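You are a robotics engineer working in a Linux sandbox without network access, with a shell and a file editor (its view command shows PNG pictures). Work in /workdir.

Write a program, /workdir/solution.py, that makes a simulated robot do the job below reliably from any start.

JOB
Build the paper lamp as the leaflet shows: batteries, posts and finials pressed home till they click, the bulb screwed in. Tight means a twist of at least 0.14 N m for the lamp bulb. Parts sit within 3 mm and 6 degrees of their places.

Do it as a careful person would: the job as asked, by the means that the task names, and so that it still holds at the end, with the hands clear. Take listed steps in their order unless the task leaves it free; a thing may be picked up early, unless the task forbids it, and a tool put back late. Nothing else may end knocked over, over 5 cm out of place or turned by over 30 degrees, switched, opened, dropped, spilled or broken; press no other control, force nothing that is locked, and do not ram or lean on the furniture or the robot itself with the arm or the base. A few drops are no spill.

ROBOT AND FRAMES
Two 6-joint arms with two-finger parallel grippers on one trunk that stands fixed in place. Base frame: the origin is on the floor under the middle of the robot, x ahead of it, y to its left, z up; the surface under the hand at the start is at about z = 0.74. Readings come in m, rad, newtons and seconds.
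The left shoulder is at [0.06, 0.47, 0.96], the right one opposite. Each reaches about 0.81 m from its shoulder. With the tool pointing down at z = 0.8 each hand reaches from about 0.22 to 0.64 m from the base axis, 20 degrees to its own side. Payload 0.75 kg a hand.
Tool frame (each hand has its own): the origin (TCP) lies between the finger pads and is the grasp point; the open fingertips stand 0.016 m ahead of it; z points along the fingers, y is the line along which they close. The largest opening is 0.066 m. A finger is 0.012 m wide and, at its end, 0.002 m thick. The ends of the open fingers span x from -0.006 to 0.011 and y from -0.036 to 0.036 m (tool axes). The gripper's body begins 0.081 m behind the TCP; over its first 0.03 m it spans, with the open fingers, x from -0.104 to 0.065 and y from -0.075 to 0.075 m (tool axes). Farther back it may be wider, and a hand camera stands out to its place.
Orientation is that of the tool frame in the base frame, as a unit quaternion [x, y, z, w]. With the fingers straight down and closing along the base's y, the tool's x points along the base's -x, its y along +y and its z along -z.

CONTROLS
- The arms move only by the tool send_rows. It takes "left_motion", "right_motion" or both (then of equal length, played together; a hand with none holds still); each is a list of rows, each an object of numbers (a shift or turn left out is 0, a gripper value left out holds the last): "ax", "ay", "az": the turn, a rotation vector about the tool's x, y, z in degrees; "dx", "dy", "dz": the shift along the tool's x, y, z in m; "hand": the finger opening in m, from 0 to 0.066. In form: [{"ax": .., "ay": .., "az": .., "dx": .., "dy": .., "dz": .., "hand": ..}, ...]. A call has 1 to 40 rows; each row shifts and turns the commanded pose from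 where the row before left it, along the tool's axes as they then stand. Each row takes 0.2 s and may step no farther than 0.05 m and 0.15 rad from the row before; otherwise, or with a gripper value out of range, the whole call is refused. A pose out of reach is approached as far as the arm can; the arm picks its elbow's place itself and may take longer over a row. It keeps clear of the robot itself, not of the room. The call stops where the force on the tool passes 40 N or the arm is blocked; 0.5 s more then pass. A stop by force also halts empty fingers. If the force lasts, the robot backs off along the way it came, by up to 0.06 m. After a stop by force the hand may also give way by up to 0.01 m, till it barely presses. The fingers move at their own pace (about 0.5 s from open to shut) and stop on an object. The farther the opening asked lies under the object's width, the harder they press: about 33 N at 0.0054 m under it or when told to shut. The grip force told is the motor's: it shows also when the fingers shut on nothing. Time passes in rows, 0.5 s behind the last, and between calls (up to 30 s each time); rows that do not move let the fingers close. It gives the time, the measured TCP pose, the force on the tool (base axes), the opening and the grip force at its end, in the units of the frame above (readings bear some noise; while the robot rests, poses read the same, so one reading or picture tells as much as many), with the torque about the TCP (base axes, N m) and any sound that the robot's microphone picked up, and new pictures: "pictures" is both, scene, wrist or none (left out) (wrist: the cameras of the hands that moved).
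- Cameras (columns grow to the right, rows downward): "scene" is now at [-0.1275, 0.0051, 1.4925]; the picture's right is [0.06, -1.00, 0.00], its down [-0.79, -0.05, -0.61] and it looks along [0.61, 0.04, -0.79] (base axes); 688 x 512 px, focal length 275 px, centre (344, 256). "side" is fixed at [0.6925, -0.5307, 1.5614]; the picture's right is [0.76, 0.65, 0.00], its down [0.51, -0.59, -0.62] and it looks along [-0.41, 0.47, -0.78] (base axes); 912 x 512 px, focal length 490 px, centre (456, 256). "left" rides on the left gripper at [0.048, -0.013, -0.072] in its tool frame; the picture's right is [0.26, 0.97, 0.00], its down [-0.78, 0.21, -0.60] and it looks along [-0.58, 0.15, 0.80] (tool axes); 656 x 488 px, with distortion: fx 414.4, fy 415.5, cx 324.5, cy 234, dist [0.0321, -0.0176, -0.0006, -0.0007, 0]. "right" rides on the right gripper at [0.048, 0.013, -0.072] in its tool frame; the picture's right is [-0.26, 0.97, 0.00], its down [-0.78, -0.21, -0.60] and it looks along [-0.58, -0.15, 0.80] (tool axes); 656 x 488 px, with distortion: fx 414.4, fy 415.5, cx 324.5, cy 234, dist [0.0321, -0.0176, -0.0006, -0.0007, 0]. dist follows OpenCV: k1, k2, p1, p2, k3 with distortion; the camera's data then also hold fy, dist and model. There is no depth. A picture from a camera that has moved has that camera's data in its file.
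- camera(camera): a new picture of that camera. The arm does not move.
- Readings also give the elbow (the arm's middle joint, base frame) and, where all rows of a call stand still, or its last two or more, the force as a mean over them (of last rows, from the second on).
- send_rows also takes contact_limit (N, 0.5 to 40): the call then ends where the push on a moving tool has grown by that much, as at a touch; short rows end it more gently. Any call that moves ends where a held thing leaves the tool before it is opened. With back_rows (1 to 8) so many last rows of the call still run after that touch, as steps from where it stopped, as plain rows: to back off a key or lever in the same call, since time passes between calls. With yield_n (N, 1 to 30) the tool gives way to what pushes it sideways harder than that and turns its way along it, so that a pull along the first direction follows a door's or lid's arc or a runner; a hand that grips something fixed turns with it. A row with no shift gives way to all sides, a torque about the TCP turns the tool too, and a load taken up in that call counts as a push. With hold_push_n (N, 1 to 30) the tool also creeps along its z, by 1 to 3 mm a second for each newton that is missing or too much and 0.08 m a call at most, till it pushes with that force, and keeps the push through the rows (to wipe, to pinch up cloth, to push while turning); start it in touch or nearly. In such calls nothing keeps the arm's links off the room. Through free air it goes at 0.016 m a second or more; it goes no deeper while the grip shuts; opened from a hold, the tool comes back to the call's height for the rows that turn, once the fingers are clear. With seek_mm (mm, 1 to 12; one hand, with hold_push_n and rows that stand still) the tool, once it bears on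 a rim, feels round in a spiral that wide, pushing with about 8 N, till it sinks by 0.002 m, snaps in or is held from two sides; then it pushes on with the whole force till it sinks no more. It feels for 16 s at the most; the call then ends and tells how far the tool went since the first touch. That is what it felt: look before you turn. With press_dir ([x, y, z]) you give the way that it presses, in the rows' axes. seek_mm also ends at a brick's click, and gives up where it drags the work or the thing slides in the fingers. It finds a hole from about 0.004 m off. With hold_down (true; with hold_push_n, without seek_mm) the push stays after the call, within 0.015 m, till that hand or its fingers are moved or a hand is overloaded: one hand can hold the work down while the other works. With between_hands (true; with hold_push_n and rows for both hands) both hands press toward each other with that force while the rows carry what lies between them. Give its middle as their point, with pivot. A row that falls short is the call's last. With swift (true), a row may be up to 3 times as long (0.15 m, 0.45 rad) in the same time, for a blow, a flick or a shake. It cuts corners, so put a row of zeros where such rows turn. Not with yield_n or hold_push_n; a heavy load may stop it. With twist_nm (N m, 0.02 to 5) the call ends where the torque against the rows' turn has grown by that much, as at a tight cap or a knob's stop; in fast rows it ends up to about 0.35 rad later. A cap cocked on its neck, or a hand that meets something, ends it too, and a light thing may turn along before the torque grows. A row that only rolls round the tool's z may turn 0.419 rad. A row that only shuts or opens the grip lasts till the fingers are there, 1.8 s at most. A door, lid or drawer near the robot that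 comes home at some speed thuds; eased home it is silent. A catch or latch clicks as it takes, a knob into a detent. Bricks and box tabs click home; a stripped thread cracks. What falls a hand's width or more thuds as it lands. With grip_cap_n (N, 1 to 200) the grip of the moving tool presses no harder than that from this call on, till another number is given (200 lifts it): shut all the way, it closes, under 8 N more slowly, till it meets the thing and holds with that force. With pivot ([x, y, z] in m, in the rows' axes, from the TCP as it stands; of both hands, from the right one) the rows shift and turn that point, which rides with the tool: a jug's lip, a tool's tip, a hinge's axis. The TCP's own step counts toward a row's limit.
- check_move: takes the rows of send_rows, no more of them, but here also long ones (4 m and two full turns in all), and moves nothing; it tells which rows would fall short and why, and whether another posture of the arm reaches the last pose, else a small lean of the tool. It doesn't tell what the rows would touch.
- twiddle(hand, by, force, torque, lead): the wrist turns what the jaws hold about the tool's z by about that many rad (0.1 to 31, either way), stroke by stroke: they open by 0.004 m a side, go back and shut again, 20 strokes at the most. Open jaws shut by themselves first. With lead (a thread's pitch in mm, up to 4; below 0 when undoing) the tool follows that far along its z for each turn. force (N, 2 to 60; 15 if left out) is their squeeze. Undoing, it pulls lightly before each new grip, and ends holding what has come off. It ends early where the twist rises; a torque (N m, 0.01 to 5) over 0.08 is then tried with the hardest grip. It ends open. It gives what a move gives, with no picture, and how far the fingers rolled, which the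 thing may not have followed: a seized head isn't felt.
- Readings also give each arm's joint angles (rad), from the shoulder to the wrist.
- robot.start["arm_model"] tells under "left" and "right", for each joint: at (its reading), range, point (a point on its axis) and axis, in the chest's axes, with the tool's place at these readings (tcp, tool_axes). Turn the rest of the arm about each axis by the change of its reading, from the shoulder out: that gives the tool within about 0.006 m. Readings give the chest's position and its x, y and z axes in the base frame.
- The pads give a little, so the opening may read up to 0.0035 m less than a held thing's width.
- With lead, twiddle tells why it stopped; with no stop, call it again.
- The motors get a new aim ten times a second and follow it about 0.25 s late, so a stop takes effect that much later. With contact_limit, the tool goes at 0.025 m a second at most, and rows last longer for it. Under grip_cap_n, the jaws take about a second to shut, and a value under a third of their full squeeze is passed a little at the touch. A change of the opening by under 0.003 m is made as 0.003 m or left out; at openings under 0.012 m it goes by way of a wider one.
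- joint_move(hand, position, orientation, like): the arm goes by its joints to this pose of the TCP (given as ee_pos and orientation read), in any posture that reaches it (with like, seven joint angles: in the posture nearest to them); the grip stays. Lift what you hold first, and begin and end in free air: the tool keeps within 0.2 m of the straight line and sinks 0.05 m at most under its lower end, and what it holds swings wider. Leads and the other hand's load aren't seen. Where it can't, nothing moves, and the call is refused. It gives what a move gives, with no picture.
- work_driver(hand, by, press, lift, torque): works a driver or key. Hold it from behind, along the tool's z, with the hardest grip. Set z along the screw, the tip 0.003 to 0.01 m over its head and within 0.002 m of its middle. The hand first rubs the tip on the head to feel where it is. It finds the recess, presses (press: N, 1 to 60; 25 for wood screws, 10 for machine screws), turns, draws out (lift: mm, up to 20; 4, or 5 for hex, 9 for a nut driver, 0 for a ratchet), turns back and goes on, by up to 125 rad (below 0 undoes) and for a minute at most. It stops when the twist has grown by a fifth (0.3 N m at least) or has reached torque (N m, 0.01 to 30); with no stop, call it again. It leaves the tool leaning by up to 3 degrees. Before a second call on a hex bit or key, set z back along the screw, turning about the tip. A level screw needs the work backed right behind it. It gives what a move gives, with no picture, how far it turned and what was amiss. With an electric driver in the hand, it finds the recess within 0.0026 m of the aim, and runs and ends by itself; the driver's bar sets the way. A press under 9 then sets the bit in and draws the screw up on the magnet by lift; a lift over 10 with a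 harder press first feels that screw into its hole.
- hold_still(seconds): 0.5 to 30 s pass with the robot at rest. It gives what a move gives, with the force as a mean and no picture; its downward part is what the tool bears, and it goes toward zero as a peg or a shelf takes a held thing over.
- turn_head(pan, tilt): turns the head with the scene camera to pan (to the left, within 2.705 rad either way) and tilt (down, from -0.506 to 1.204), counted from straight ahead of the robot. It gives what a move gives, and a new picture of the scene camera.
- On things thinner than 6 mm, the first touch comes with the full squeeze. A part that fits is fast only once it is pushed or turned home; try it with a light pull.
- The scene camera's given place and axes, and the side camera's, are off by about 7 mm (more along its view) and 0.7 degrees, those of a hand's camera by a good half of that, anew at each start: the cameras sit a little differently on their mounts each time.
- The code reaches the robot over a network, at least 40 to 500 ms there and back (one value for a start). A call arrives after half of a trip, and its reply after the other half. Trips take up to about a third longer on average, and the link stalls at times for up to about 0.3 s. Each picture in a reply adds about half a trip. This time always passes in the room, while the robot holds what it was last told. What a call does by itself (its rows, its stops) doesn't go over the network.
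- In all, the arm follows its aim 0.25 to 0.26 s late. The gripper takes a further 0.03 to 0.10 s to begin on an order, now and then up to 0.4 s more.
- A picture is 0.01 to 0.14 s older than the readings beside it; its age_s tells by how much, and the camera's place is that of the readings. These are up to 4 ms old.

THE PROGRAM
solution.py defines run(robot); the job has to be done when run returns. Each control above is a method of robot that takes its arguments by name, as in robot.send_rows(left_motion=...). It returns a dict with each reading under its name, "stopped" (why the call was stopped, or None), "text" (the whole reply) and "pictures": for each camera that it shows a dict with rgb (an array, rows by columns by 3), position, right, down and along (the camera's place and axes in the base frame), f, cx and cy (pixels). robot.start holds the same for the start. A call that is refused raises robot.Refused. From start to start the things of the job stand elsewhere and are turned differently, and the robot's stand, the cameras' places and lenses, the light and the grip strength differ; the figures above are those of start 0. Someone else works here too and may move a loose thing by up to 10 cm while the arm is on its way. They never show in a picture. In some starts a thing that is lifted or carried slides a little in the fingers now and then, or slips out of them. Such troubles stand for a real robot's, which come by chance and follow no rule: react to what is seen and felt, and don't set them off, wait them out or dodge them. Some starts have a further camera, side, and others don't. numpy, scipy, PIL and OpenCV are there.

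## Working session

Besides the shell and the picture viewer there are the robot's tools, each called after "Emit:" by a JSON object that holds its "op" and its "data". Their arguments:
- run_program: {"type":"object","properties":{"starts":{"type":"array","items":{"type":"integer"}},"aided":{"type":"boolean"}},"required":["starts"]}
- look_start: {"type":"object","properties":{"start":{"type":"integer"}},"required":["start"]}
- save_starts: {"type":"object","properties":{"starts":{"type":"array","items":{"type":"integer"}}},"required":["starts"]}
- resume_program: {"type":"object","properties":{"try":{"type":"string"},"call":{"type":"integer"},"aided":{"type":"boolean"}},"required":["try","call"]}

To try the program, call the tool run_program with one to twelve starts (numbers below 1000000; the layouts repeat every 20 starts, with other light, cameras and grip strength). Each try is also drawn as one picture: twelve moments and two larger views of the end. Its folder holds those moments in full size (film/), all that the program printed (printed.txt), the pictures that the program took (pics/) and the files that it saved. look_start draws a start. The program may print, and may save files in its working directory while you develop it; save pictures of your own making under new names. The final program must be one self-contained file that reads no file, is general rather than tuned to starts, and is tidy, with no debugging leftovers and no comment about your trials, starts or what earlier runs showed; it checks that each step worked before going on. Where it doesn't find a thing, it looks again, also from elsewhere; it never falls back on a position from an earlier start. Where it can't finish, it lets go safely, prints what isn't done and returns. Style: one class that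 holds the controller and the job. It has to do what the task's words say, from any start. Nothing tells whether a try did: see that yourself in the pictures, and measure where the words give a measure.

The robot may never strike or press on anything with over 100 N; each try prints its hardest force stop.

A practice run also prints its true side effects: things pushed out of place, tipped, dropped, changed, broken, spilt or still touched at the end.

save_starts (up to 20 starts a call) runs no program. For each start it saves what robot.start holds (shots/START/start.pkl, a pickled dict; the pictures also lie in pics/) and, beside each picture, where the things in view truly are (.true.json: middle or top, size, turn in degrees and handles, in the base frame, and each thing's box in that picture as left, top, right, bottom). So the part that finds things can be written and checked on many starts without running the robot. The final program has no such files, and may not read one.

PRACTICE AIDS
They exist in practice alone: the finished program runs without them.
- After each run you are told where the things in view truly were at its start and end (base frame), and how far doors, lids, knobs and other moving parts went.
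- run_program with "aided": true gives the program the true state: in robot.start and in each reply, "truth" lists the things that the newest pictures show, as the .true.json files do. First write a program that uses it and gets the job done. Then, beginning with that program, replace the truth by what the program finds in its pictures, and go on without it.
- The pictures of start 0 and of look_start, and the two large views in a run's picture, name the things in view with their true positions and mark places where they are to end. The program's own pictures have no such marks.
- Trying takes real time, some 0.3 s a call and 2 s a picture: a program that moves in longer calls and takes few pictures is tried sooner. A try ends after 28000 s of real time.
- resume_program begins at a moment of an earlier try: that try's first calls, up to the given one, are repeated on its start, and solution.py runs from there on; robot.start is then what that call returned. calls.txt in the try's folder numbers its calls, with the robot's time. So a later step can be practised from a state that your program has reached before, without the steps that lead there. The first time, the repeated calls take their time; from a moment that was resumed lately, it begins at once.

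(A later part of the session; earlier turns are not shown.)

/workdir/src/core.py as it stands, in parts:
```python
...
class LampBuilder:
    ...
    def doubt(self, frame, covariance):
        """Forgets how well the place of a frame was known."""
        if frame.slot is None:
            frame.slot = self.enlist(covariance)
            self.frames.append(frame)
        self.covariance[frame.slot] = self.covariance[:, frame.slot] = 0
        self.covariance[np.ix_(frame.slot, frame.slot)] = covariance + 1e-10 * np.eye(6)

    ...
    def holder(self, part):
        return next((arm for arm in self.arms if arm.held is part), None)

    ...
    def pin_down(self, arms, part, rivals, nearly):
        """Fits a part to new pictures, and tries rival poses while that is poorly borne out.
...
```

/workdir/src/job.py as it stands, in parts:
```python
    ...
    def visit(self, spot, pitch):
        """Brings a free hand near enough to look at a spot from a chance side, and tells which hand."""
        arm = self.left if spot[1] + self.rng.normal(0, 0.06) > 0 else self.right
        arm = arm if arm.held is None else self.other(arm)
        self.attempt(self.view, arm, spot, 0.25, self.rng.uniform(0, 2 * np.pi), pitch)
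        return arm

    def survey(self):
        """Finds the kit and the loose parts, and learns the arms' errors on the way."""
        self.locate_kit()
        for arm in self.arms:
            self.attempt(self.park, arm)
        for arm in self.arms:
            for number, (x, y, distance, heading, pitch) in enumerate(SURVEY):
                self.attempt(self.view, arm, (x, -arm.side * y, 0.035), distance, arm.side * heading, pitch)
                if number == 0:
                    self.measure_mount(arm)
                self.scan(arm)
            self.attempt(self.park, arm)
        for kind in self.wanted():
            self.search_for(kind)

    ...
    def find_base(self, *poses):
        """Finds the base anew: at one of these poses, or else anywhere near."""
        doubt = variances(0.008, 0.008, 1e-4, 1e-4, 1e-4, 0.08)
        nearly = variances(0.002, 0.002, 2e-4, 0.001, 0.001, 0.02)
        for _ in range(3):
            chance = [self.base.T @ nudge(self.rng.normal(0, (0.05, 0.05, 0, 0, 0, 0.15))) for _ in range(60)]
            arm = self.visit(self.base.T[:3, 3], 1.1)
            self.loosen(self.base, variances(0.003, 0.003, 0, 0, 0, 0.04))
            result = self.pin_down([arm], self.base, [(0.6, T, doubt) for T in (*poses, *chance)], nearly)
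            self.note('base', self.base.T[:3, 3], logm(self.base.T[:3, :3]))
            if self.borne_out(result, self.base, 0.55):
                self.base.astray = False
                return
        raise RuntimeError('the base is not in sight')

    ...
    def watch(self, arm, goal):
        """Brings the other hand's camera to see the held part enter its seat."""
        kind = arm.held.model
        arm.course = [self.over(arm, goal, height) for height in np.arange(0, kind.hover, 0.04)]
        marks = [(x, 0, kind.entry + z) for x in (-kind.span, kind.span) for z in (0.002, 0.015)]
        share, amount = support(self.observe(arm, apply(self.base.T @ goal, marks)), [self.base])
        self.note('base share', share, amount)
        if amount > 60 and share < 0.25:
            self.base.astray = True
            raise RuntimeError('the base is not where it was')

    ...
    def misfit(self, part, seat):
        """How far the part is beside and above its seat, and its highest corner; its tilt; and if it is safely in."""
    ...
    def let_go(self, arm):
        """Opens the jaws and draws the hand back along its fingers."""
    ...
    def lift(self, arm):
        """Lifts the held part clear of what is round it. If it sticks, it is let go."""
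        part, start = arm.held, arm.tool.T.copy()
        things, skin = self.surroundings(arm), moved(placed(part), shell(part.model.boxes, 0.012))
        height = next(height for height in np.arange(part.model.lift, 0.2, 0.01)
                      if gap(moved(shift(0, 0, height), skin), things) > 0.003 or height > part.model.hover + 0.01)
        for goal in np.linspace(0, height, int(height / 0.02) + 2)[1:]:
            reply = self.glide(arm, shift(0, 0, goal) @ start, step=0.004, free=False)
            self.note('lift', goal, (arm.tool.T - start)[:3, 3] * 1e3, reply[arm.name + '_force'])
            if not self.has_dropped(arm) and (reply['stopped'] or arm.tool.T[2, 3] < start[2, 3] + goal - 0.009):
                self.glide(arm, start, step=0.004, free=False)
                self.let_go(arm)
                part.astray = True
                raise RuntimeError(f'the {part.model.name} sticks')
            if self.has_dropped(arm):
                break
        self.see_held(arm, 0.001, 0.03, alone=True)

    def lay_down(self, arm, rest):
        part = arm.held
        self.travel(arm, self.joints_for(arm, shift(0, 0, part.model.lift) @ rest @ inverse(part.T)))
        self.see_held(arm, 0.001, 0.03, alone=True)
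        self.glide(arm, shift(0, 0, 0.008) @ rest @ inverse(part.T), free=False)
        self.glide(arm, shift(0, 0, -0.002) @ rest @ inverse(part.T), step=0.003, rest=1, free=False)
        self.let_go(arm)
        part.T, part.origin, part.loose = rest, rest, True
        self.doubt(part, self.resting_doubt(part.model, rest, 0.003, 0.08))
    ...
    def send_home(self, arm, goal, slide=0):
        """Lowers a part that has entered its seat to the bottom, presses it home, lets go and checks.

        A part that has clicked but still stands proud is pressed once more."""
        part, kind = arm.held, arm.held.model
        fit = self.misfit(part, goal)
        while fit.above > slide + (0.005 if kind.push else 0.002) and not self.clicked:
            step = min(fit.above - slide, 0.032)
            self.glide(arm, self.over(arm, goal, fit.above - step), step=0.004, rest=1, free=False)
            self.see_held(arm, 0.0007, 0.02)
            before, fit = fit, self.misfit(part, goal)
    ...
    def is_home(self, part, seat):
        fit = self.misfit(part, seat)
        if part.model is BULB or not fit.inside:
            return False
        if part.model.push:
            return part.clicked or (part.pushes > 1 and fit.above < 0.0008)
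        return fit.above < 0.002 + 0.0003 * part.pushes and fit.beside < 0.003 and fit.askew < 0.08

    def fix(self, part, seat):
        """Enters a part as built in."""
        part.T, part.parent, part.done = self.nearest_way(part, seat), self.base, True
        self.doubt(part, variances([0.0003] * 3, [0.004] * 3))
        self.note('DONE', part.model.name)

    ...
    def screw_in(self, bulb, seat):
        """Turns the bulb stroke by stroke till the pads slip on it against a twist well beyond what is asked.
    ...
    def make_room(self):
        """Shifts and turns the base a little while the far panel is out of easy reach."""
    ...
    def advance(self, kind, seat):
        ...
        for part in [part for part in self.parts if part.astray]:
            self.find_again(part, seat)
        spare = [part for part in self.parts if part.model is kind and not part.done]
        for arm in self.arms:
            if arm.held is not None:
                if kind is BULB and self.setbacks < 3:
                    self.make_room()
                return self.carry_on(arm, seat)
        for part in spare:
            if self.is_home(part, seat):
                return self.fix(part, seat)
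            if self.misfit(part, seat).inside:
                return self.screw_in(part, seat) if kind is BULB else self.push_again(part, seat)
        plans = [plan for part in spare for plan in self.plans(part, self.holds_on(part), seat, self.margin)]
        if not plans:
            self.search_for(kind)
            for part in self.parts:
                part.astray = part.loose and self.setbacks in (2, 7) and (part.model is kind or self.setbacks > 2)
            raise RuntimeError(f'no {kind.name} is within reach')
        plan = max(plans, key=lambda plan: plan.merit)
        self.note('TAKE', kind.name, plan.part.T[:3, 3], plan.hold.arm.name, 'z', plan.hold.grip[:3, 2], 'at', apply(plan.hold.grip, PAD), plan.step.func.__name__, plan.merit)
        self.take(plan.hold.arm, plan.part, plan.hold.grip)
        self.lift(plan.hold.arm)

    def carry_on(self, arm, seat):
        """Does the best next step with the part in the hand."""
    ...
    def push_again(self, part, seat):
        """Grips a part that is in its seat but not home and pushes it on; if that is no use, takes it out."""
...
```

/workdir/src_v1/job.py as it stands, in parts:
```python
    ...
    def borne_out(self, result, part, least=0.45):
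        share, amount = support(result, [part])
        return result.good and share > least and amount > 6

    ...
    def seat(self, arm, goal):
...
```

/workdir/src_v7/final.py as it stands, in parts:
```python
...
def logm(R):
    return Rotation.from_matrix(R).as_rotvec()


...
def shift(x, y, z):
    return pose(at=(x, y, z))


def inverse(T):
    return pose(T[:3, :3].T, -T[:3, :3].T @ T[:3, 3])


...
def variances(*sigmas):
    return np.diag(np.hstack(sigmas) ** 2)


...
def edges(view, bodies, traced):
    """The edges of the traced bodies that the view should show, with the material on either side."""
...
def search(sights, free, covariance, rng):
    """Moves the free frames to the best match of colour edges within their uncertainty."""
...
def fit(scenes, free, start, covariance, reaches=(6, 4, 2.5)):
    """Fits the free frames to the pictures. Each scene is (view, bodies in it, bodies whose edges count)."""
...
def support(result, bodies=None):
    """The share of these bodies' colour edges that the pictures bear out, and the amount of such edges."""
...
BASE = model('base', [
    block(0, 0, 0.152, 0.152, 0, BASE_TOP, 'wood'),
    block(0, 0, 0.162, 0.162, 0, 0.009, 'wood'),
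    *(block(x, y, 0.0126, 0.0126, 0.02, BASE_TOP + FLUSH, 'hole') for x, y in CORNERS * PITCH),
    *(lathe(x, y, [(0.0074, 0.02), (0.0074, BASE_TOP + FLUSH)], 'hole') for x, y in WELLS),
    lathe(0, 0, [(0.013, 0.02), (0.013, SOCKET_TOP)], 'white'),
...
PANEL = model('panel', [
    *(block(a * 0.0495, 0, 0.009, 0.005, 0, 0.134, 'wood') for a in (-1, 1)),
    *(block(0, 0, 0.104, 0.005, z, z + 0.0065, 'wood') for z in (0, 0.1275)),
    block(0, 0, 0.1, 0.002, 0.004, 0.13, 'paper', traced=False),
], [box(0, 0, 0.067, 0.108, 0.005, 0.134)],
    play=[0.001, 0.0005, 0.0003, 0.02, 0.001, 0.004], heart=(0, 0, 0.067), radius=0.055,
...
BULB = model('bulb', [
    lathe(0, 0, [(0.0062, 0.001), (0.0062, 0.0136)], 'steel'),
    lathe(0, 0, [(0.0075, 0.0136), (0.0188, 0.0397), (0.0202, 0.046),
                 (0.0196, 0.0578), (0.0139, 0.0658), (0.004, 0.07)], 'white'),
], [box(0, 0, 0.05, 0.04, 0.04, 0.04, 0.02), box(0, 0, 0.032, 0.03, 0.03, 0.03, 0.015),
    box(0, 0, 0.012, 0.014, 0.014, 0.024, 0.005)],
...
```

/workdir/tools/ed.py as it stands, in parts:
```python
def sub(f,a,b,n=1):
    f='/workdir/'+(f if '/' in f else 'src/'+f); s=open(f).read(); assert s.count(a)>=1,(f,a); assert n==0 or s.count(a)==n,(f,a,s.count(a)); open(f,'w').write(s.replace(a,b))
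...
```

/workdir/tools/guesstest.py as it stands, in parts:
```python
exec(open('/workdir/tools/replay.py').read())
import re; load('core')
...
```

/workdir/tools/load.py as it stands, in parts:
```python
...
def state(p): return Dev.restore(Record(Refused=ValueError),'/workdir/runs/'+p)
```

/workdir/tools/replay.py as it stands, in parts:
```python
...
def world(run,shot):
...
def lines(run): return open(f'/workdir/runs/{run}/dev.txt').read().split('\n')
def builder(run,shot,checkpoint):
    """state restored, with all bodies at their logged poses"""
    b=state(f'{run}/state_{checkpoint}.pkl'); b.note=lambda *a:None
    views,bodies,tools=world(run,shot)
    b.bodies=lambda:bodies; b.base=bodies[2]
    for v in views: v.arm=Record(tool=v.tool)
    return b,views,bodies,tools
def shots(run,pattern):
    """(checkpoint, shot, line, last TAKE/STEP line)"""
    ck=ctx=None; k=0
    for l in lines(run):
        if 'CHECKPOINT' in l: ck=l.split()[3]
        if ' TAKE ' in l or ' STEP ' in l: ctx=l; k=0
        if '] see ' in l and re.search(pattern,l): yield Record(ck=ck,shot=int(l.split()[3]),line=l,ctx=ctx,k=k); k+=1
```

```bash
cd /workdir && nproc && cat > /tmp/edit1.py <<'EOF'
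exec(open('/workdir/tools/ed.py').read())
sub('job.py','''        self.let_go(arm)
        part.loose, part.origin, part.pushes = False, part.T, part.pushes + 1
        seated = variances([0.001] * 3, [0.01] * 3)
        result = self.pin_down(self.arms, part, [(0.85, self.base.T @ goal, seated)], seated)
        part.astray = not self.borne_out(result, part, 0.25)
''','''        self.let_go(arm)
        part.loose, part.origin, part.pushes = False, part.T, part.pushes + 1
        self.see_seated(part, goal, fit.above)

    def see_seated(self, part, goal, height):
        """Finds a part that was let go this high in its seat. A panel's grooves keep it in line as it slides down.

        If the part doesn't seem to be home, the base may have been dragged."""
        rival, seated = self.base.T @ goal, variances([0.001] * 3, [0.01] * 3)
        if part.model is PANEL:
            part.T, rival, seated = rival, shift(0, 0, height) @ rival, variances(0.0005, 0.0005, 0.0015, [0.004] * 3)
            self.doubt(part, seated)
        part.astray = not self.borne_out(self.pin_down(self.arms, part, [(0.85, rival, seated)], seated), part, 0.25)
        self.base.astray = part.astray or not self.is_home(part, goal)
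''')
sub('job.py','''        """Lowers a part that has entered its seat to the bottom, presses it home, lets go and checks.
''','''        """Lowers a part that has entered its seat to the bottom, presses it home, lets go and checks.
''')
sub('job.py','''        for arm in self.arms:
            if arm.held is not None:
                if kind is BULB and self.setbacks < 3:
                    self.make_room()
                return self.carry_on(arm, seat)
        for part in spare:
            if self.is_home(part, seat):
                return self.fix(part, seat)
            if self.misfit(part, seat).inside:
                return self.screw_in(part, seat) if kind is BULB else self.push_again(part, seat)
''','''        for part in spare:
            if not self.holder(part) and self.is_home(part, seat):
                return self.fix(part, seat)
        for arm in self.arms:
            if arm.held is not None:
                if kind is BULB and self.setbacks < 3:
                    self.make_room()
                return self.carry_on(arm, seat)
        for part in spare:
            if self.misfit(part, seat).inside:
                return self.screw_in(part, seat) if kind is BULB else self.push_again(part, seat)
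''')
sub('job.py','if amount > 60 and share < 0.25:','if amount > 60 and share < 0.35:')
EOF
python3 /tmp/edit1.py && ./build.sh full && cat > /tmp/rp.py <<'EOF'
import sys
exec(open('/workdir/tools/replay.py').read())
def cases(run):
    L=lines(run); ck=None; last=None; mis=None; pre=None; premis=None
    for i,l in enumerate(L):
        w=l.split()
        if 'CHECKPOINT' in l: ck_prev,ck=ck,w[3]
        if '] see ' in l: pre,premis,last=last,mis,(int(w[3]),ck,l)
        if '] misfit panel' in l: mis=l
        if ('DONE panel' in l or 'AGAIN panel' in l) and ' panel ' in last[2]:
            h=float(re.findall(r'[-\d.]+',premis.split('panel')[1])[2])*1e-3
            yield last,pre,h,mis,l
def one(run,shot,ck,h):
    b,views,bodies,tools=builder(run,shot,ck)
    # put the logged poses into the restored state
    b2=state(f'{run}/state_{ck}.pkl'); b2.note=lambda *a:None; b2.overlays=False
    return b2,views,bodies,tools
for run in sys.argv[1:]:
    for last,pre,h,mis,l in cases(run):
        for tag,(shot,ck,_) in (('after',last),('stuck',pre)):
            if tag=='stuck' and h<0.004: continue
            try:
                views,bodies,tools=world(run,shot)
                base=bodies[2]; assert base.model is BASE
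                b=state(f'{run}/state_{ck}.pkl'); b.note=lambda *a:None
                panels=[x for x in bodies if x.model is PANEL]
                held=[a for a in b.arms if a.held is not None]
                idx=[k for k,p in enumerate(b.parts) if held and p is held[0].held]
                if not idx: print(run,shot,'noheld'); continue
                part=bodies[2+idx[0]]; assert part.model is PANEL
                goal=min((s@w for s in PANEL.seats for w in PANEL.ways),key=lambda g:np.abs(base.T@g-part.T).sum())
                home=base.T@goal; seated=variances(0.0005,0.0005,0.0015,[0.004]*3)
                def trial(T):
                    part.T=T; scenes=[(v,v.bodies,[part]) for v in views]
                    search([edges(*s) for s in scenes],[part],seated,b.rng)
                    r=fit(scenes,[part],[T],seated); D=inverse(home)@part.T
                    return (*support(r,[part]),(D[:3,3]*1e3).round(1),(logm(D[:3,:3])*1e3).round(0))
                a=trial(home); c=trial(shift(0,0,h)@home)
                print(run,shot,tag,'h %.1f'%(h*1e3),'home %.2f/%d'%a[:2],*a[2:],'| up %.2f/%d'%c[:2],*c[2:],'JUMP' if a[0]<=0.85 and c[0]>max(a[0]+.1,.45) and c[1]>.6*a[1] else '', '' if tag=='stuck' else l.split()[2],flush=True)
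            except Exception as e: print(run,shot,'ERR',repr(e))
EOF
ls runs | grep -E '^02[67]_|022_start209' | xargs -P $(nproc) -n 3 timeout 400 python3 /tmp/rp.py > /tmp/rp.out 2>&1; sort /tmp/rp.out | cut -c1-170
```

```text
2
022_start209 131 after h -0.5 home 0.68/184 [-0.2  0.2 -0.3] [-1.  1. -1.] | up 0.68/184 [-0.2  0.2 -0.4] [-1.  1. -0.]  DONE
022_start209 144 stuck h 10.1 home 0.78/115 [ 0.3  0.  -2.4] [-1.  2.  1.] | up 0.75/107 [ 0.3 -0.1 10.2] [0. 2. 0.]  
022_start209 145 after h 10.1 home 0.83/135 [-0.5 -0.1 -0.3] [ 0. -3. -0.] | up 0.44/154 [-0.5 -0.1  9.4] [ 0. -2. -0.]  AGAIN
022_start209 147 noheld
022_start209 148 noheld
022_start209 167 after h 0.6 home 0.90/199 [ 0.2  0.3 -0.6] [-3.  0.  0.] | up 0.89/199 [ 0.2  0.3 -0.6] [-3.  0.  0.]  DONE
022_start209 180 after h -0.1 home 0.54/229 [ 0.1  0.1 -0.2] [ 0.  0. -1.] | up 0.51/239 [ 0.1  0.1 -0.2] [ 1.  0. -1.]  DONE
026_start406 117 after h 0.0 home 0.61/236 [-0.3  0.1 -0. ] [-1. -1. -2.] | up 0.62/235 [-0.3  0.1 -0. ] [-1. -1. -2.]  DONE
026_start406 136 after h -0.1 home 0.86/179 [-0.5 -0.  -0.2] [ 1. -2.  0.] | up 0.86/179 [-0.5 -0.  -0.2] [ 1. -2.  0.]  DONE
026_start406 151 after h 0.7 home 0.68/163 [-0.8 -0.2 -0. ] [ 1. -4. -0.] | up 0.70/163 [-0.8 -0.1  0. ] [ 1. -4. -0.]  DONE
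026_start406 168 after h -0.2 home 0.56/244 [ 0.4 -0.2 -0.2] [ 3.  0. -2.] | up 0.56/244 [ 0.4 -0.2 -0.2] [ 3.  0. -2.]  DONE
026_start408 149 after h 3.1 home 0.62/210 [ 0.6 -0.1 -2.1] [ 1.  1. -1.] | up 0.63/209 [ 0.6 -0.2 -0.7] [ 2.  2. -1.]  DONE
026_start408 169 after h -0.0 home 0.89/162 [-0.4 -0.  -0.3] [ 1. -2. -0.] | up 0.89/163 [-0.4 -0.  -0.3] [ 1. -2. -0.]  DONE
026_start408 182 after h 0.7 home 0.74/168 [-0.2 -0.4  0.5] [ 3.  0. -1.] | up 0.73/168 [-0.2 -0.4  0.6] [ 3.  0. -1.]  DONE
026_start408 199 after h -1.2 home 0.62/210 [-0.  -0.1 -0.8] [1. 0. 2.] | up 0.62/213 [-0.  -0.1 -0.8] [1. 0. 2.]  DONE
026_start409 120 after h 0.4 home 0.73/180 [ 0.  -0.1 -0.4] [ 1. -1.  1.] | up 0.71/180 [ 0.  -0.1 -0.3] [ 1. -1.  1.]  DONE
026_start409 136 after h 2.4 home 0.79/236 [ 0.4  0.  -0.4] [-1.  1.  0.] | up 0.78/236 [ 0.4  0.1 -0.3] [-1.  1.  0.]  DONE
026_start409 154 after h -0.7 home 0.90/210 [ 0.6  0.6 -0.7] [-6.  3.  1.] | up 0.90/209 [ 0.6  0.6 -0.8] [-6.  3.  1.]  DONE
026_start409 168 after h -0.2 home 0.64/226 [ 0.5 -0.1 -0.7] [ 1.  1. -2.] | up 0.64/226 [ 0.5 -0.1 -0.7] [ 1.  1. -2.]  DONE
026_start410 148 after h -0.2 home 0.68/227 [-0.5 -0.1 -0.4] [ 1. -2.  0.] | up 0.67/227 [-0.5 -0.1 -0.4] [ 1. -2.  1.]  DONE
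026_start410 168 after h -0.0 home 0.76/184 [ 0.7  0.1 -0.1] [-1.  4.  1.] | up 0.76/184 [ 0.7  0.1 -0.1] [-1.  4.  1.]  DONE
026_start410 186 after h 3.0 home 0.69/206 [ 0.1 -0.8 -0.9] [ 7. -1.  1.] | up 0.64/224 [ 0.1 -0.3 -0.3] [ 1. -0. -0.]  DONE
026_start410 205 after h -0.0 home 0.48/193 [ 0.9  0.4 -0.9] [-1.  2.  1.] | up 0.48/193 [ 0.9  0.4 -0.9] [-1.  2.  1.]  DONE
026_start411 167 after h -0.2 home 0.62/163 [ 0.6  0.1 -0.2] [-1.  2. -0.] | up 0.62/163 [ 0.6  0.1 -0.2] [-1.  2. -0.]  DONE
026_start411 185 stuck h 4.8 home 0.72/124 [0.1 0.  4.4] [-3.  2.  0.] | up 0.67/123 [0.1 0.1 4.7] [-2.  2. -0.]  
026_start411 186 after h 4.8 home 0.66/203 [ 0.2 -0.1 -0.6] [-0. -0. -1.] | up 0.52/226 [0.3 0.4 0.5] [-4.  1. -2.]  DONE
026_start411 211 after h 0.3 home 0.60/215 [-0.2  0.3 -2.5] [-2. -0. -0.] | up 0.73/215 [-0.2  0.4 -1.1] [-3. -1. -0.] JUMP AGAIN
026_start411 214 noheld
026_start411 229 after h -0.2 home 0.62/238 [-0.5 -0.2 -0.4] [ 4. -2. -2.] | up 0.62/238 [-0.5 -0.2 -0.4] [ 4. -2. -2.]  DONE
026_start412 130 stuck h 6.2 home 0.71/147 [ 0.5 -0.   4.3] [ 1. -0.  1.] | up 0.66/145 [0.5 0.1 6.5] [-1.  0. -0.]  
026_start412 131 after h 6.2 home 0.56/208 [0.1 0.  0. ] [-1. -1.  0.] | up 0.54/207 [0.1 0.  0.2] [-1. -1. -1.]  DONE
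026_start412 148 stuck h 4.1 home 0.70/145 [0.1 0.3 3.1] [-2.  1. -0.] | up 0.65/150 [0.1 0.3 4. ] [-2.  1. -0.]  
026_start412 149 after h 4.1 home 0.70/229 [-0.4  0.2 -0.3] [-1. -2. -1.] | up 0.61/230 [-0.4  0.3  0.1] [-1. -3. -1.]  DONE
026_start412 164 after h -0.1 home 0.81/184 [ 0.2  0.1 -0.6] [-1. -0. -0.] | up 0.81/184 [ 0.2  0.1 -0.6] [-1. -0. -0.]  DONE
026_start412 181 after h -0.3 home 0.56/177 [-0.1 -0.4 -0.3] [ 3. -1. -0.] | up 0.58/177 [-0.1 -0.4 -0.3] [ 3. -1. -0.]  DONE
026_start416 177 after h -0.2 home 0.65/200 [-0.6  0.2 -0.1] [-1. -3.  0.] | up 0.65/200 [-0.6  0.2 -0.1] [-1. -3.  0.]  DONE
026_start416 193 stuck h 23.2 home 0.90/140 [ 0.   0.2 -0.4] [-1.  0. -0.] | up 0.34/193 [ 0.1  0.5 22.1] [-3.  0.  1.]  
026_start416 194 after h 23.2 home 0.90/140 [ 0.   0.2 -0.4] [-1.  0. -0.] | up 0.38/173 [ 0.1  0.3 21.9] [-1. -0. -0.]  DONE
026_start416 209 after h 0.1 home 0.83/191 [-0.2  0.1 -0.1] [-1. -0.  0.] | up 0.83/192 [-0.2  0.1 -0.1] [-1. -0.  0.]  DONE
026_start416 228 after h 0.0 home 0.62/160 [-0.4 -0.4 -0.1] [ 3. -2. -0.] | up 0.62/160 [-0.4 -0.4 -0.1] [ 3. -2. -0.]  DONE
026_start417 153 stuck h 6.1 home 0.50/161 [ 0.1 -0.1  5.7] [1. 2. 1.] | up 0.54/158 [ 0.1 -0.2  6.4] [1. 2. 1.]  
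026_start417 154 after h 6.1 home 0.70/186 [ 0.   0.2 -0.1] [-2.  1. -1.] | up 0.69/186 [0.  0.2 0.1] [-2.  0. -1.]  DONE
026_start417 175 after h 3.6 home 0.61/233 [ 0.5 -0.3 -0.7] [ 1. -0.  0.] | up 0.61/233 [ 0.5 -0.3 -0.6] [ 0. -0.  0.]  DONE
026_start417 190 after h -0.1 home 0.71/199 [ 0.7 -0.3 -0.4] [ 2.  1. -1.] | up 0.70/199 [ 0.7 -0.3 -0.3] [ 2.  1. -1.]  DONE
026_start417 211 after h -0.2 home 0.57/151 [-0.5 -0.2 -0.5] [ 1. -3. -0.] | up 0.57/151 [-0.5 -0.1 -0.5] [ 1. -3. -0.]  DONE
026_start423 137 stuck h 4.0 home 0.64/109 [-0.3  0.1  3. ] [-1. -1.  0.] | up 0.67/114 [-0.4  0.1  4. ] [ 0. -1.  1.]  
026_start423 138 after h 4.0 home 0.69/185 [-0.  -0.  -0.3] [ 0. -0.  1.] | up 0.64/187 [-0. -0. -0.] [ 0. -0.  1.]  DONE
026_start423 154 after h 2.1 home 0.73/228 [-0.5  0.2 -0.6] [-2. -3.  1.] | up 0.63/229 [-0.5  0.2 -0.3] [-1. -3.  1.]  DONE
026_start423 167 after h 0.4 home 0.79/190 [ 0.3 -0.1 -0.1] [ 0. -0.  0.] | up 0.79/190 [ 0.3 -0.1 -0.1] [ 0. -0.  0.]  DONE
026_start423 187 after h -0.3 home 0.65/170 [ 0.7 -0.1 -0.6] [1. 2. 0.] | up 0.64/170 [ 0.7 -0.1 -0.6] [1. 2. 0.]  DONE
026_start427 127 after h -0.6 home 0.43/162 [ 0.6 -0.2  0.4] [ 1.  3. -0.] | up 0.44/162 [ 0.6 -0.2  0.3] [ 2.  3. -0.]  AGAIN
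026_start427 131 noheld
026_start427 148 after h 0.2 home 0.80/178 [-0.  -0.5 -0.4] [ 3. -1.  1.] | up 0.81/178 [-0.  -0.5 -0.4] [ 3. -1.  1.]  DONE
026_start427 171 after h 0.5 home 0.57/198 [ 0.3 -0.  -2. ] [-0.  1. -1.] | up 0.58/198 [ 0.3 -0.  -2. ] [-0.  1. -1.]  DONE
026_start427 186 after h -0.4 home 0.66/217 [-0.4  0.3 -0.3] [-1. -2. -0.] | up 0.66/217 [-0.4  0.3 -0.4] [-1. -2. -0.]  DONE
026_start434 128 after h 0.8 home 0.57/199 [ 0.1  0.9 -0.7] [-7. -0. -1.] | up 0.56/200 [ 0.1  0.3 -0.1] [-2. -0.  0.]  DONE
026_start434 146 after h -0.0 home 0.80/164 [-0.3 -0.1 -0.3] [ 1. -2. -0.] | up 0.81/163 [-0.3 -0.1 -0.3] [ 1. -2. -0.]  DONE
026_start434 162 after h -0.5 home 0.81/150 [ 0.1  0.1 -0.2] [-1.  1.  1.] | up 0.81/150 [ 0.1  0.1 -0.2] [-1.  1.  1.]  DONE
026_start434 182 after h -0.2 home 0.59/188 [0.3 0.3 0.2] [-2.  2.  0.] | up 0.49/215 [ 0.5 -0.7 -0.7] [5. 1. 0.]  DONE
026_start442 138 after h 0.8 home 0.68/151 [-0.3  0.1 -0. ] [-1. -2.  0.] | up 0.68/151 [-0.3  0.1  0. ] [-1. -2.  0.]  DONE
026_start442 152 after h 0.1 home 0.89/140 [ 0.6  0.1 -0.7] [-1.  2.  1.] | up 0.89/140 [ 0.6  0.1 -0.7] [-1.  2.  1.]  DONE
026_start442 172 after h -0.0 home 0.85/190 [ 0.8  0.1 -0.7] [-1.  2. -0.] | up 0.85/190 [ 0.8  0.1 -0.7] [-1.  2. -0.]  DONE
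026_start442 186 after h -0.3 home 0.56/226 [-0.3 -0.3 -0. ] [ 4. -2. -2.] | up 0.56/229 [-0.4 -0.3 -0.1] [ 4. -2. -2.]  DONE
027_start409 117 after h 0.1 home 0.77/200 [ 0.1 -0.  -0.2] [1. 0. 2.] | up 0.76/200 [ 0.1 -0.  -0.2] [1. 0. 2.]  DONE
027_start409 131 after h 0.0 home 0.64/232 [ 0.1 -0.4 -0.2] [ 3. -0. -1.] | up 0.64/232 [ 0.1 -0.4 -0.2] [ 3. -0. -1.]  DONE
027_start409 147 after h -0.4 home 0.92/192 [-0.2  0.1 -0.7] [-1. -1. -1.] | up 0.91/192 [-0.2  0.1 -0.7] [-1. -1. -1.]  DONE
027_start409 160 after h 0.1 home 0.53/212 [-0.1  0.3  0.1] [-1. -0. -1.] | up 0.53/212 [-0.1  0.3  0.1] [-1. -0. -1.]  DONE
027_start434 122 after h 0.1 home 0.59/173 [-0.1 -0.1 -0.2] [ 1. -1. -0.] | up 0.59/173 [-0.1 -0.1 -0.1] [ 1. -1. -0.]  DONE
027_start434 142 after h -0.4 home 0.86/153 [ 0.5  0.1 -0.4] [ 0.  1. -0.] | up 0.86/153 [ 0.5  0.1 -0.4] [ 0.  1. -0.]  DONE
027_start434 157 after h -0.4 home 0.75/206 [ 0.7 -0.1 -0.4] [0. 2. 0.] | up 0.75/206 [ 0.7 -0.1 -0.4] [0. 2. 0.]  DONE
027_start434 175 after h -0.2 home 0.49/185 [-0.5  0.2 -0.9] [-1. -2. -2.] | up 0.49/185 [-0.5  0.2 -0.9] [-1. -2. -2.]  DONE
027_start500 121 after h 0.2 home 0.59/188 [ 0.1 -0.  -0.2] [ 0. -1.  1.] | up 0.58/188 [ 0.1 -0.  -0.2] [ 0. -0.  1.]  DONE
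027_start500 141 after h 0.9 home 0.91/202 [-0.3  0.3 -0.7] [-3. -2.  1.] | up 0.91/202 [-0.3  0.3 -0.6] [-3. -2.  1.]  DONE
027_start500 156 after h -0.9 home 0.67/192 [ 0.2  1.3 -0.8] [-11.   1.   1.] | up 0.68/192 [ 0.2  1.3 -0.8] [-11.   1.   1.]  AGAIN
027_start500 160 noheld
027_start500 176 after h -0.5 home 0.60/186 [ 0.7 -0.2  0.1] [ 3.  2. -1.] | up 0.61/187 [ 0.6 -0.2  0. ] [ 3.  2. -1.]  DONE
027_start501 123 after h 3.0 home 0.66/194 [ 0.3  0.1 -0. ] [-1.  2. -1.] | up 0.62/194 [0.3 0.1 0.1] [-1.  1. -1.]  DONE
027_start501 139 stuck h 4.7 home 0.64/120 [-0.2  0.3  3.8] [-2.  1.  0.] | up 0.62/119 [-0.2  0.2  4. ] [-3.  0.  0.]  
027_start501 140 after h 4.7 home 0.60/207 [ 0.3  0.1 -0.3] [ 0.  2. -1.] | up 0.59/201 [ 0.3  0.1 -0.1] [-0.  2. -1.]  DONE
027_start501 161 after h -0.4 home 0.77/186 [-0.3  0.9 -0.8] [-8. -0. -0.] | up 0.88/171 [-0.3  0.9 -2.1] [-8. -1.  0.] JUMP DONE
027_start501 177 after h -0.2 home 0.57/227 [ 0.3 -0.1 -0.3] [2. 1. 2.] | up 0.57/227 [ 0.3 -0.1 -0.3] [2. 1. 2.]  DONE
027_start504 151 after h -0.5 home 0.89/144 [ 0.5 -0.3  0.4] [ 2.  1. -0.] | up 0.89/144 [ 0.5 -0.4  0.3] [ 2.  1. -0.]  DONE
027_start504 169 after h 0.3 home 0.81/177 [-0.4 -0.3 -0.3] [ 4. -1.  0.] | up 0.82/176 [-0.4 -0.3 -0.3] [ 4. -1.  0.]  DONE
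027_start504 183 after h -0.6 home 0.52/223 [-0.4  0.4 -0.4] [-3. -2. -0.] | up 0.54/225 [-0.4  0.4 -0.4] [-4. -2.  0.]  DONE
027_start504 199 after h -0.4 home 0.56/146 [-0.   0.  -0.7] [-0. -1. -1.] | up 0.57/144 [-0.   0.  -0.7] [-0. -1. -1.]  DONE
027_start505 133 stuck h 4.2 home 0.70/143 [-0.   0.2  3.5] [-2.  1.  1.] | up 0.62/139 [-0.1  0.2  3.7] [-2.  1.  1.]  
027_start505 134 after h 4.2 home 0.68/220 [-0.4  0.3 -0.4] [-2. -1.  1.] | up 0.64/220 [-0.4  0.3 -0.4] [-2. -1. -0.]  DONE
027_start505 147 after h -0.5 home 0.90/141 [-0.6 -0.  -0.8] [-0. -4. -1.] | up 0.91/141 [-0.6 -0.  -0.9] [-0. -4. -1.]  DONE
027_start505 164 after h -0.2 home 0.66/218 [-0.9  0.4 -0.1] [-2. -3.  0.] | up 0.67/218 [-0.9  0.4 -0.1] [-2. -3.  0.]  DONE
027_start505 178 after h -0.3 home 0.56/232 [ 0.1 -0.1 -0.3] [2. 0. 2.] | up 0.57/232 [ 0.1 -0.1 -0.3] [2. 0. 2.]  DONE
027_start513 119 after h -0.3 home 0.71/171 [ 0.2  0.1 -0.5] [-0. -0. -0.] | up 0.71/170 [ 0.2  0.3 -0.4] [-2. -0. -1.]  DONE
027_start513 137 after h 0.1 home 0.75/222 [0.3 0.1 0.2] [ 1.  0. -0.] | up 0.75/245 [0.3 0.  0.2] [ 0.  0. -2.]  DONE
027_start513 153 after h -0.7 home 0.71/149 [ 0.7 -0.5  0.1] [ 5.  4. -2.] | up 0.71/149 [ 0.7 -0.5 -0. ] [ 5.  4. -2.]  DONE
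027_start513 166 after h -0.7 home 0.49/181 [-0.5 -0.2 -0.2] [ 4. -2.  0.] | up 0.49/181 [-0.5 -0.2 -0.2] [ 4. -2.  0.]  DONE
027_start515 121 after h 0.4 home 0.76/224 [-0.2  0.1 -0.4] [-1.  0.  1.] | up 0.76/225 [-0.2  0.1 -0.4] [-1.  0.  1.]  DONE
027_start515 136 after h 0.4 home 0.60/139 [ 0.5 -0.1  0.1] [1. 2. 0.] | up 0.60/139 [ 0.5 -0.1  0.1] [1. 2. 0.]  DONE
027_start515 149 after h 0.4 home 0.74/178 [ 0.3  0.7 -1.1] [-6.  1. -0.] | up 0.72/178 [ 0.4  0.7 -1.1] [-6.  1. -0.]  DONE
027_start515 162 after h 0.8 home 0.69/207 [ 0.2 -0.2 -0.5] [ 1.  1. -1.] | up 0.68/207 [ 0.2 -0.2 -0.4] [ 1.  1. -1.]  DONE
027_start517 146 stuck h 23.2 home 0.59/194 [0.7 0.2 0. ] [-1.  1. -0.] | up 0.32/222 [ 0.6  0.1 20.6] [-0.  2. -1.]  
027_start517 147 after h 23.2 home 0.59/194 [0.7 0.2 0. ] [-1.  1. -0.] | up 0.32/222 [ 0.6  0.1 20.6] [-0.  2. -1.]  DONE
027_start517 163 stuck h 11.4 home 0.77/143 [-0.5 -0.  -1.2] [-0. -0.  1.] | up 0.78/122 [-0.5 -0.1 11.5] [ 0. -0.  0.]  
027_start517 164 after h 11.4 home 0.71/165 [-0.3  0.  -0.4] [-1. -2. -1.] | up 0.41/176 [-0.3  0.1 11.7] [-0. -2. -0.]  AGAIN
027_start518 125 after h 2.6 home 0.56/209 [-0.3 -0.5 -0.2] [ 3. -2.  0.] | up 0.56/209 [-0.3 -0.4 -0.1] [ 3. -2.  1.]  DONE
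027_start518 142 after h 0.0 home 0.79/192 [ 0.  -0.2 -0.1] [ 2. -0. -0.] | up 0.79/192 [ 0.  -0.2 -0.1] [ 2. -0. -0.]  DONE
027_start518 157 after h -0.7 home 0.75/187 [-0.4 -0.5  0.5] [ 5. -0. -2.] | up 0.74/187 [-0.4 -0.5  0.4] [ 5. -0. -2.]  DONE
027_start518 172 after h 0.2 home 0.57/231 [ 0.3  0.4 -0.3] [-1.  1.  0.] | up 0.56/231 [ 0.3  0.4 -0.3] [-1.  1.  0.]  DONE
027_start519 135 after h 0.3 home 0.76/191 [-0.4 -0.1 -0.3] [ 1. -1. -0.] | up 0.75/191 [-0.4 -0.1 -0.3] [ 1. -1. -0.]  DONE
027_start519 151 after h 0.9 home 0.89/187 [ 0.2  0.6 -1. ] [-6.  0. -1.] | up 0.88/187 [ 0.2  0.6 -1. ] [-6.  0. -1.]  DONE
027_start519 167 stuck h 23.4 home 0.65/154 [-0.1 -0.  -0. ] [ 0. -1. -0.] | up 0.35/224 [-0.2 -0.1 24.3] [ 1. -0. -0.]  
027_start519 168 after h 23.4 home 0.65/153 [-0.2 -0.  -0. ] [ 0. -1.  0.] | up 0.34/225 [-0.2 -0.1 24.4] [ 1. -0.  0.]  DONE
027_start519 184 after h 0.6 home 0.55/183 [-0.7  0.2 -0.8] [-1. -2. -0.] | up 0.51/182 [-0.7  0.2 -0.8] [-0. -2. -0.]  DONE
```

```bash
cd /workdir && grep -l "base is not where\|base is not in sight" runs/0[12]*/dev.txt; for f in $(grep -l "base is not where" runs/02*/dev.txt); do echo == $f; grep -v "REPLY\|rival" $f | grep -B3 -A8 "base is not where" | cut -c1-200 | head -14; done; for f in runs/02[2-7]*/dev.txt; do awk -v f=$f '/ TAKE /{k=$4} /base share/{ if ($5<0.45 && $6>60) print f,k,$0}' $f; done
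```

```text
runs/020_start158/dev.txt
runs/026_start416/dev.txt
runs/027_start517/dev.txt
== runs/020_start158/dev.txt
[455 824] STEP put_in left 1.815 0
[460 836] see 121 l [0.0, 0.0, 0.0, 0.0, 0.0, 0.0] r [0.0, 0.0, 0.0, 0.0, 0.0, 0.0] 0.29/1316 post 0.53/348 [0.0, 0.0, 0.0, 0.0, 0.0, 0.0]
[460 836] base share 0.04383 218.3
[460 836] SETBACK the base is not where it was
[460 836] CHECKPOINT 460 call 460
[460 836] misfit post [-4.3 -0.9 37.8] [4. 1. 3.]
[464 855] see 122 r [-0.1, -0.4, 0.2, -0.2, -1.1, -0.5] 0.90/792 base 0.88/396 [7.6, 2.3, 0.0, 0.0, 0.0, -68.7]
[464 855] base [0.0071 0.0033 0.0005] [-0.0004 -0.0012 -0.3547]
[464 855] STEP put_in left -2.572 0
[471 878] see 123 l [0.0, 0.0, 0.0, 0.0, 0.0, 0.0] r [0.0, 0.0, 0.0, 0.0, 0.0, 0.0] 0.37/1084 post 0.38/319 [0.0, 0.0, 0.0, 0.0, 0.0, 0.0]
[471 878] base share 0.06452 186.7
[471 878] SETBACK the base is not where it was
[471 878] CHECKPOINT 471 call 471
[471 878] misfit post [-1.9 -1.4 40.7] [-1.  2.  2.]
== runs/026_start416/dev.txt
[184 386] STEP put_in left -2.282 0
[190 395] see 51 l [-0.0, 0.1, -0.1, -0.2, -0.0, -0.3] r [-0.0, -0.0, 0.1, 0.3, 0.1, 0.1] 0.56/937 battery 0.81/121 [0.6, 0.0, 0.3, -3.1, -27.6, 0.1]
[190 395] base share 0.2465 399.4
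[190 395] SETBACK the base is not where it was
[190 395] CHECKPOINT 190 call 190
[190 395] misfit battery [-1.6 -0.8 39.8] [ -1. -20.   5.]
[193 406] see 52 r [-0.9, 0.6, 0.2, -1.5, -0.4, -1.4] 0.85/687 base 0.99/354 [-0.7, 4.2, 0.0, -0.0, 0.0, 27.6]
[193 406] base [-0.0015  0.0044  0.0003] [ 0.0002 -0.0006  0.3975]
[193 406] STEP lay_down left -1.595 
[195 418] see 53 l [0.0, 0.4, -0.2, -0.7, -0.4, -0.0] 0.75/298 battery 0.81/85 [0.1, 0.1, 0.1, 0.4, -6.9, 0.1]
[201 426] see 54 l [0.0, -0.2, -0.2, -0.1, -0.2, 0.5] 0.77/283 battery 0.71/81 [-0.1, -1.2, 1.0, 5.5, -11.5, 0.1]
[201 426] CHECKPOINT 201 call 201
== runs/027_start517/dev.txt
[734 1329] STEP put_in right 0.05577 0.011
[740 1343] see 174 l [-0.3, 0.4, 0.8, 0.2, 1.0, 1.8] r [0.2, -0.1, 0.0, -0.1, 0.4, 0.7] 0.57/1379 panel 0.63/287 [2.2, 0.6, -0.1, 3.9, -7.0, 0.8]
[740 1343] base share 0.09314 68.01
[740 1343] SETBACK the base is not where it was
[740 1343] CHECKPOINT 740 call 740
[740 1343] misfit panel [  2.7  -1.8 176.9] [ 1. -6. -1.]
[743 1359] see 175 l [0.5, 0.3, 0.1, -0.3, -0.3, -0.3] 0.81/1058 base 0.49/139 [0.5, 4.4, 0.0, -0.0, -0.0, 8.0]
[743 1359] base [-0.018   0.021   0.0005] [-0.0001  0.0001  0.462 ]
[745 1380] see 176 l [0.2, 0.1, 0.1, -0.8, -0.1, -0.2] 0.82/1273 base 0.88/175 [-0.3, 0.0, -0.0, -0.0, -0.0, -0.2]
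[745 1380] base [-0.0183  0.0209  0.0005] [-0.0001  0.0001  0.4618]
[745 1380] STEP put_in right -3.966 0.011
[751 1400] see 177 l [0.6, 0.2, 0.0, -0.1, 0.9, -0.9] r [0.1, -0.4, -0.1, 0.9, 0.3, 0.8] 0.73/1310 panel 0.58/264 [-0.1, 0.3, 1.3, 4.7, 1.5, -0.7]
runs/026_start416/dev.txt battery [190 395] base share 0.2465 399.4
runs/026_start416/dev.txt finial [984 2021] base share 0.41 76.17
runs/026_start427/dev.txt panel [512 895] base share 0.2853 152.6
runs/026_start427/dev.txt finial [849 1454] base share 0.2805 61.61
runs/027_start517/dev.txt panel [714 1291] base share 0.2936 196.4
runs/027_start517/dev.txt panel [740 1343] base share 0.09314 68.01
```

```bash
cd /workdir && cat > /tmp/edit2.py <<'EOF'
exec(open('/workdir/tools/ed.py').read())
sub('job.py','''        If the part doesn't seem to be home, the base may have been dragged."""
        rival, seated = self.base.T @ goal, variances([0.001] * 3, [0.01] * 3)
        if part.model is PANEL:
            part.T, rival, seated = rival, shift(0, 0, height) @ rival, variances(0.0005, 0.0005, 0.0015, [0.004] * 3)
            self.doubt(part, seated)
        part.astray = not self.borne_out(self.pin_down(self.arms, part, [(0.85, rival, seated)], seated), part, 0.25)
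        self.base.astray = part.astray or not self.is_home(part, goal)
''','''        If the part seems to have left its seat, the base may have been dragged."""
        home, seated = self.base.T @ goal, variances([0.001] * 3, [0.01] * 3)
        if part.model is PANEL:
            part.T, seated = shift(0, 0, height) @ home, variances(0.0005, 0.0005, 0.0015, [0.004] * 3)
            self.doubt(part, seated)
        part.astray = not self.borne_out(self.pin_down(self.arms, part, [(0.85, home, seated)], seated), part, 0.25)
        self.base.astray = part.astray or not self.misfit(part, goal).inside
''')
sub('job.py','if amount > 60 and share < 0.35:','if share < np.interp(amount, (40, 100), (0, 0.35)):')
sub('job.py','''        for _ in range(3):
            chance = [self.base.T @ nudge''','''        for pitch in (1.1, 0.9, 0.6):
            chance = [self.base.T @ nudge''')
sub('job.py','arm = self.visit(self.base.T[:3, 3], 1.1)','arm = self.visit(self.base.T[:3, 3], pitch)')
EOF
python3 /tmp/edit2.py && grep -n "def support" -A12 src/vision.py; grep -n "def travel" -A25 src/core.py; grep -n "def vantage" -A28 src/core.py; ./build.sh full; cat tools/dryall.sh; timeout 280 tools/dryall.sh "3 17"
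```

```text
302:def support(result, bodies=None):
303-    """The share of these bodies' colour edges that the pictures bear out, and the amount of such edges."""
304-    total = found = 0.0
305-    for seen in result.sights:
306-        chosen = np.array([bodies is None or among(body, bodies) for body in seen.bodies])[seen.body]
307-        weight = seen.weight * chosen * seen.differs
308-        total, found = total + weight.sum(), found + weight @ seen.good
309-    return found / max(total, 1e-9), total
310-
311-
312-def unlikeness(view, uv):
313-    """How badly the colour at these pixels suits each material."""
314-    strays = (sample(view.tone, uv)[..., None, :] - view.balance - COLOUR) / SPREAD
616:    def travel(self, arm, goal, width=None):
617-        """Takes the arm through free air to these joint readings, with the other arm out of the way if need be."""
618-        skin = self.skin(arm) if width is None else np.vstack([self.skin(arm), self.skin(arm, width)])
619-        things, other = self.surroundings(arm), self.other(arm)
620-        movable = not other.course and np.abs(other.joints - PARKED).max() > 0.1 and goal is not PARKED
621-        blocked = movable and self.clearance(arm, goal, things, skin) < min(
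622-            0.012, self.clearance(arm, goal, self.surroundings(arm, other_arm=False), skin) - 1e-6)
623-        path = None if blocked else self.route(arm, goal, things, skin)
624-        if path is None and movable:
625-            self.travel(other, PARKED)
626-            path = self.route(arm, goal, self.surroundings(arm), skin)
627-        if path is None:
628-            raise RuntimeError('no free way for the arm')
629-        self.play(arm, path, width)
630-        if arm.drift > 8:
631-            self.anchor(arm)
632-
633-    def vantage(self, arm, points, distance, liking, without=()):
634-        """Joint readings from which the arm's camera sees these points, in the direction that is liked best."""
635-        target, options = np.mean(points, 0), []
636-        wrist, shoulder = apply(inverse(arm.camera.T), (0, 0, -HAND)), self.root(arm)[:3, 3]
637-        chances = self.rng.uniform((-np.pi, 0.05, -np.pi, 0), (np.pi, 1.55, np.pi, 1), (6000, 4))
638-        for heading, pitch, roll, farther in chances:
639-            axes = rz(heading) @ ry(np.pi / 2 + pitch) @ rz(roll)
640-            eye = target - distance * (1 + farther ** 2) * axes[:, 2]
641-            if np.linalg.norm(eye + axes @ wrist - shoulder) < UPPER_ARM + FOREARM - 0.008:
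633:    def vantage(self, arm, points, distance, liking, without=()):
634-        """Joint readings from which the arm's camera sees these points, in the direction that is liked best."""
635-        target, options = np.mean(points, 0), []
636-        wrist, shoulder = apply(inverse(arm.camera.T), (0, 0, -HAND)), self.root(arm)[:3, 3]
637-        chances = self.rng.uniform((-np.pi, 0.05, -np.pi, 0), (np.pi, 1.55, np.pi, 1), (6000, 4))
638-        for heading, pitch, roll, farther in chances:
639-            axes = rz(heading) @ ry(np.pi / 2 + pitch) @ rz(roll)
640-            eye = target - distance * (1 + farther ** 2) * axes[:, 2]
641-            if np.linalg.norm(eye + axes @ wrist - shoulder) < UPPER_ARM + FOREARM - 0.008:
642-                options.append((liking(axes[:, 2]) - 0.6 * farther ** 2, pose(axes, eye) @ inverse(arm.camera.T)))
643-            if len(options) == 700:
644-                break
645-        options = [(merit, T, self.joints_for(arm, T)) for merit, T in options]
646-        options = [(merit - 0.06 * np.abs(q - arm.joints).sum(), T, q) for merit, T, q in options if slack(q) > 0.06]
647-        things, skin, best = self.surroundings(arm, other_arm=bool(self.other(arm).course)), self.skin(arm, OPEN), None
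648-        bodies = [body for body in self.bodies() if not rides_on(body, arm.tool) and not among(body, without)]
649-        for merit, T, q in sorted(options, key=lambda option: -option[0]):
650-            if best is not None and merit < best[0]:
651-                break
652-            if self.clearance(arm, q, things, skin) > 0.025:
653-                view = Record(camera=node(T @ arm.camera.T), f=np.full(2, 400.0),
654-                              centre=np.full(2, 240.0), size=np.full(2, 480))
655-                ahead = apply(inverse(view.camera.T), points)
656-                merit -= 3 * np.mean(cast(view, bodies, pixels(view, ahead))[0] < ahead[:, 2] - 0.004)
657-                if best is None or merit > best[0]:
658-                    best = merit, q
659-        if best is None:
660-            raise RuntimeError('no place to look from')
661-        return best[1]
#!/bin/bash
# dryall.sh "starts"
cd /workdir
echo $1 | tr ' ' '\n' | xargs -P2 -I{} sh -c "python3 tools/dry.py {} 1 >/dev/null 2>&1"
for k in $1; do f=/tmp/dry/start$k/dev.txt; echo "$k: $(grep -c DONE $f) done $(grep -c TAKE $f) takes $(grep -c 'STEP lay' $f) lay $(grep -c 'STEP pass' $f) pass $(grep -c 'no observer' $f) noobs $(grep -c ROOM $f) room | $(grep -E '^[A-Za-z]*Error' $f) $(grep SETBACK $f | cut -d' ' -f4- | uniq -c | tr -s ' \n' ' ') | $(grep pics $f) $(tail -1 $f | cut -d' ' -f3-4)"; done
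3: 17 done 19 takes 2 lay 2 pass 0 noobs 1 room |   | [486 1245] pics 316 cpu 74.99
17: 17 done 19 takes 2 lay 2 pass 0 noobs 1 room |   | [531 1303] pics 335 cpu 77.48
```

```bash
cd /workdir && python3 tools/final.py && mkdir -p src_v8 && cp src/{kin,vision,model,ways,core,job}.py src_v8/ && cp solution.py src_v8/final.py && wc solution.py && diff src_v7/final.py solution.py; grep -n "note\|open(\|pickle\|imwrite" solution.py
```

```text
attrs never read: set()
undefined: set()
2198 lines; over 120: 0 over 130: 0
  2198  14256 116648 solution.py
996c996
<         """The covariance of a part that may have slid and turned between the pads."""
---
>         """The covariance of a part that may have slid and turned between the pads; the roof also round its knob."""
998c998,999
<         return A @ variances(slide, across, slide, twist, turn, twist) @ A.T
---
>         spin = variances(np.zeros(5), turn * (part.model is ROOF))
>         return A @ variances(slide, across, slide, twist, turn, twist) @ A.T + spin
1468,1469c1469,1470
<         """The room that a plan has to leave; less after each setback."""
<         return 0.0025 * 0.7 ** self.setbacks
---
>         """The room that a plan has to leave; less after each setback, till in the end a finger may brush past."""
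>         return 0.0025 * 0.7 ** self.setbacks - 0.0003 * max(self.setbacks - 7, 0)
1661c1662
<         for _ in range(3):
---
>         for pitch in (1.1, 0.9, 0.6):
1663c1664
<             arm = self.visit(self.base.T[:3, 3], 1.1)
---
>             arm = self.visit(self.base.T[:3, 3], pitch)
1714c1715
<         if amount > 60 and share < 0.25:
---
>         if share < np.interp(amount, (40, 100), (0, 0.35)):
1752,1753c1753,1756
<             if part.loose or back == BACK:
<                 self.loosen(part, self.resting_doubt(kind, part.T, 0.002, 0.04) if part.loose else variances(kind.play))
---
>             if part.loose:
>                 self.loosen(part, self.resting_doubt(kind, part.T, 0.002, 0.04))
>             elif back == BACK and not self.setbacks:
>                 self.loosen(part, variances(kind.play))
1895c1898,1900
<         """Lowers a part that has entered its seat to the bottom, presses it home, lets go and checks."""
---
>         """Lowers a part that has entered its seat to the bottom, presses it home, lets go and checks.
> 
>         A part that has clicked but still stands proud is pressed once more."""
1911a1917,1919
>         if self.clicked and fit.inside and fit.above > 0.001:
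>             self.straighten(arm, goal)
>             self.press(arm, kind.push)
1917,1919c1925,1936
<         seated = variances([0.001] * 3, [0.01] * 3)
<         result = self.pin_down(self.arms, part, [(0.85, self.base.T @ goal, seated)], seated)
<         part.astray = not self.borne_out(result, part, 0.25)
---
>         self.see_seated(part, goal, fit.above)
> 
>     def see_seated(self, part, goal, height):
>         """Finds a part that was let go this high in its seat. A panel's grooves keep it in line as it slides down.
> 
>         If the part seems to have left its seat, the base may have been dragged."""
>         home, seated = self.base.T @ goal, variances([0.001] * 3, [0.01] * 3)
>         if part.model is PANEL:
>             part.T, seated = shift(0, 0, height) @ home, variances(0.0005, 0.0005, 0.0015, [0.004] * 3)
>             self.doubt(part, seated)
>         part.astray = not self.borne_out(self.pin_down(self.arms, part, [(0.85, home, seated)], seated), part, 0.25)
>         self.base.astray = part.astray or not self.misfit(part, goal).inside
2089a2107,2109
>         for part in spare:
>             if not self.holder(part) and self.is_home(part, seat):
>                 return self.fix(part, seat)
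2096,2097d2115
<             if self.is_home(part, seat):
<                 return self.fix(part, seat)
```

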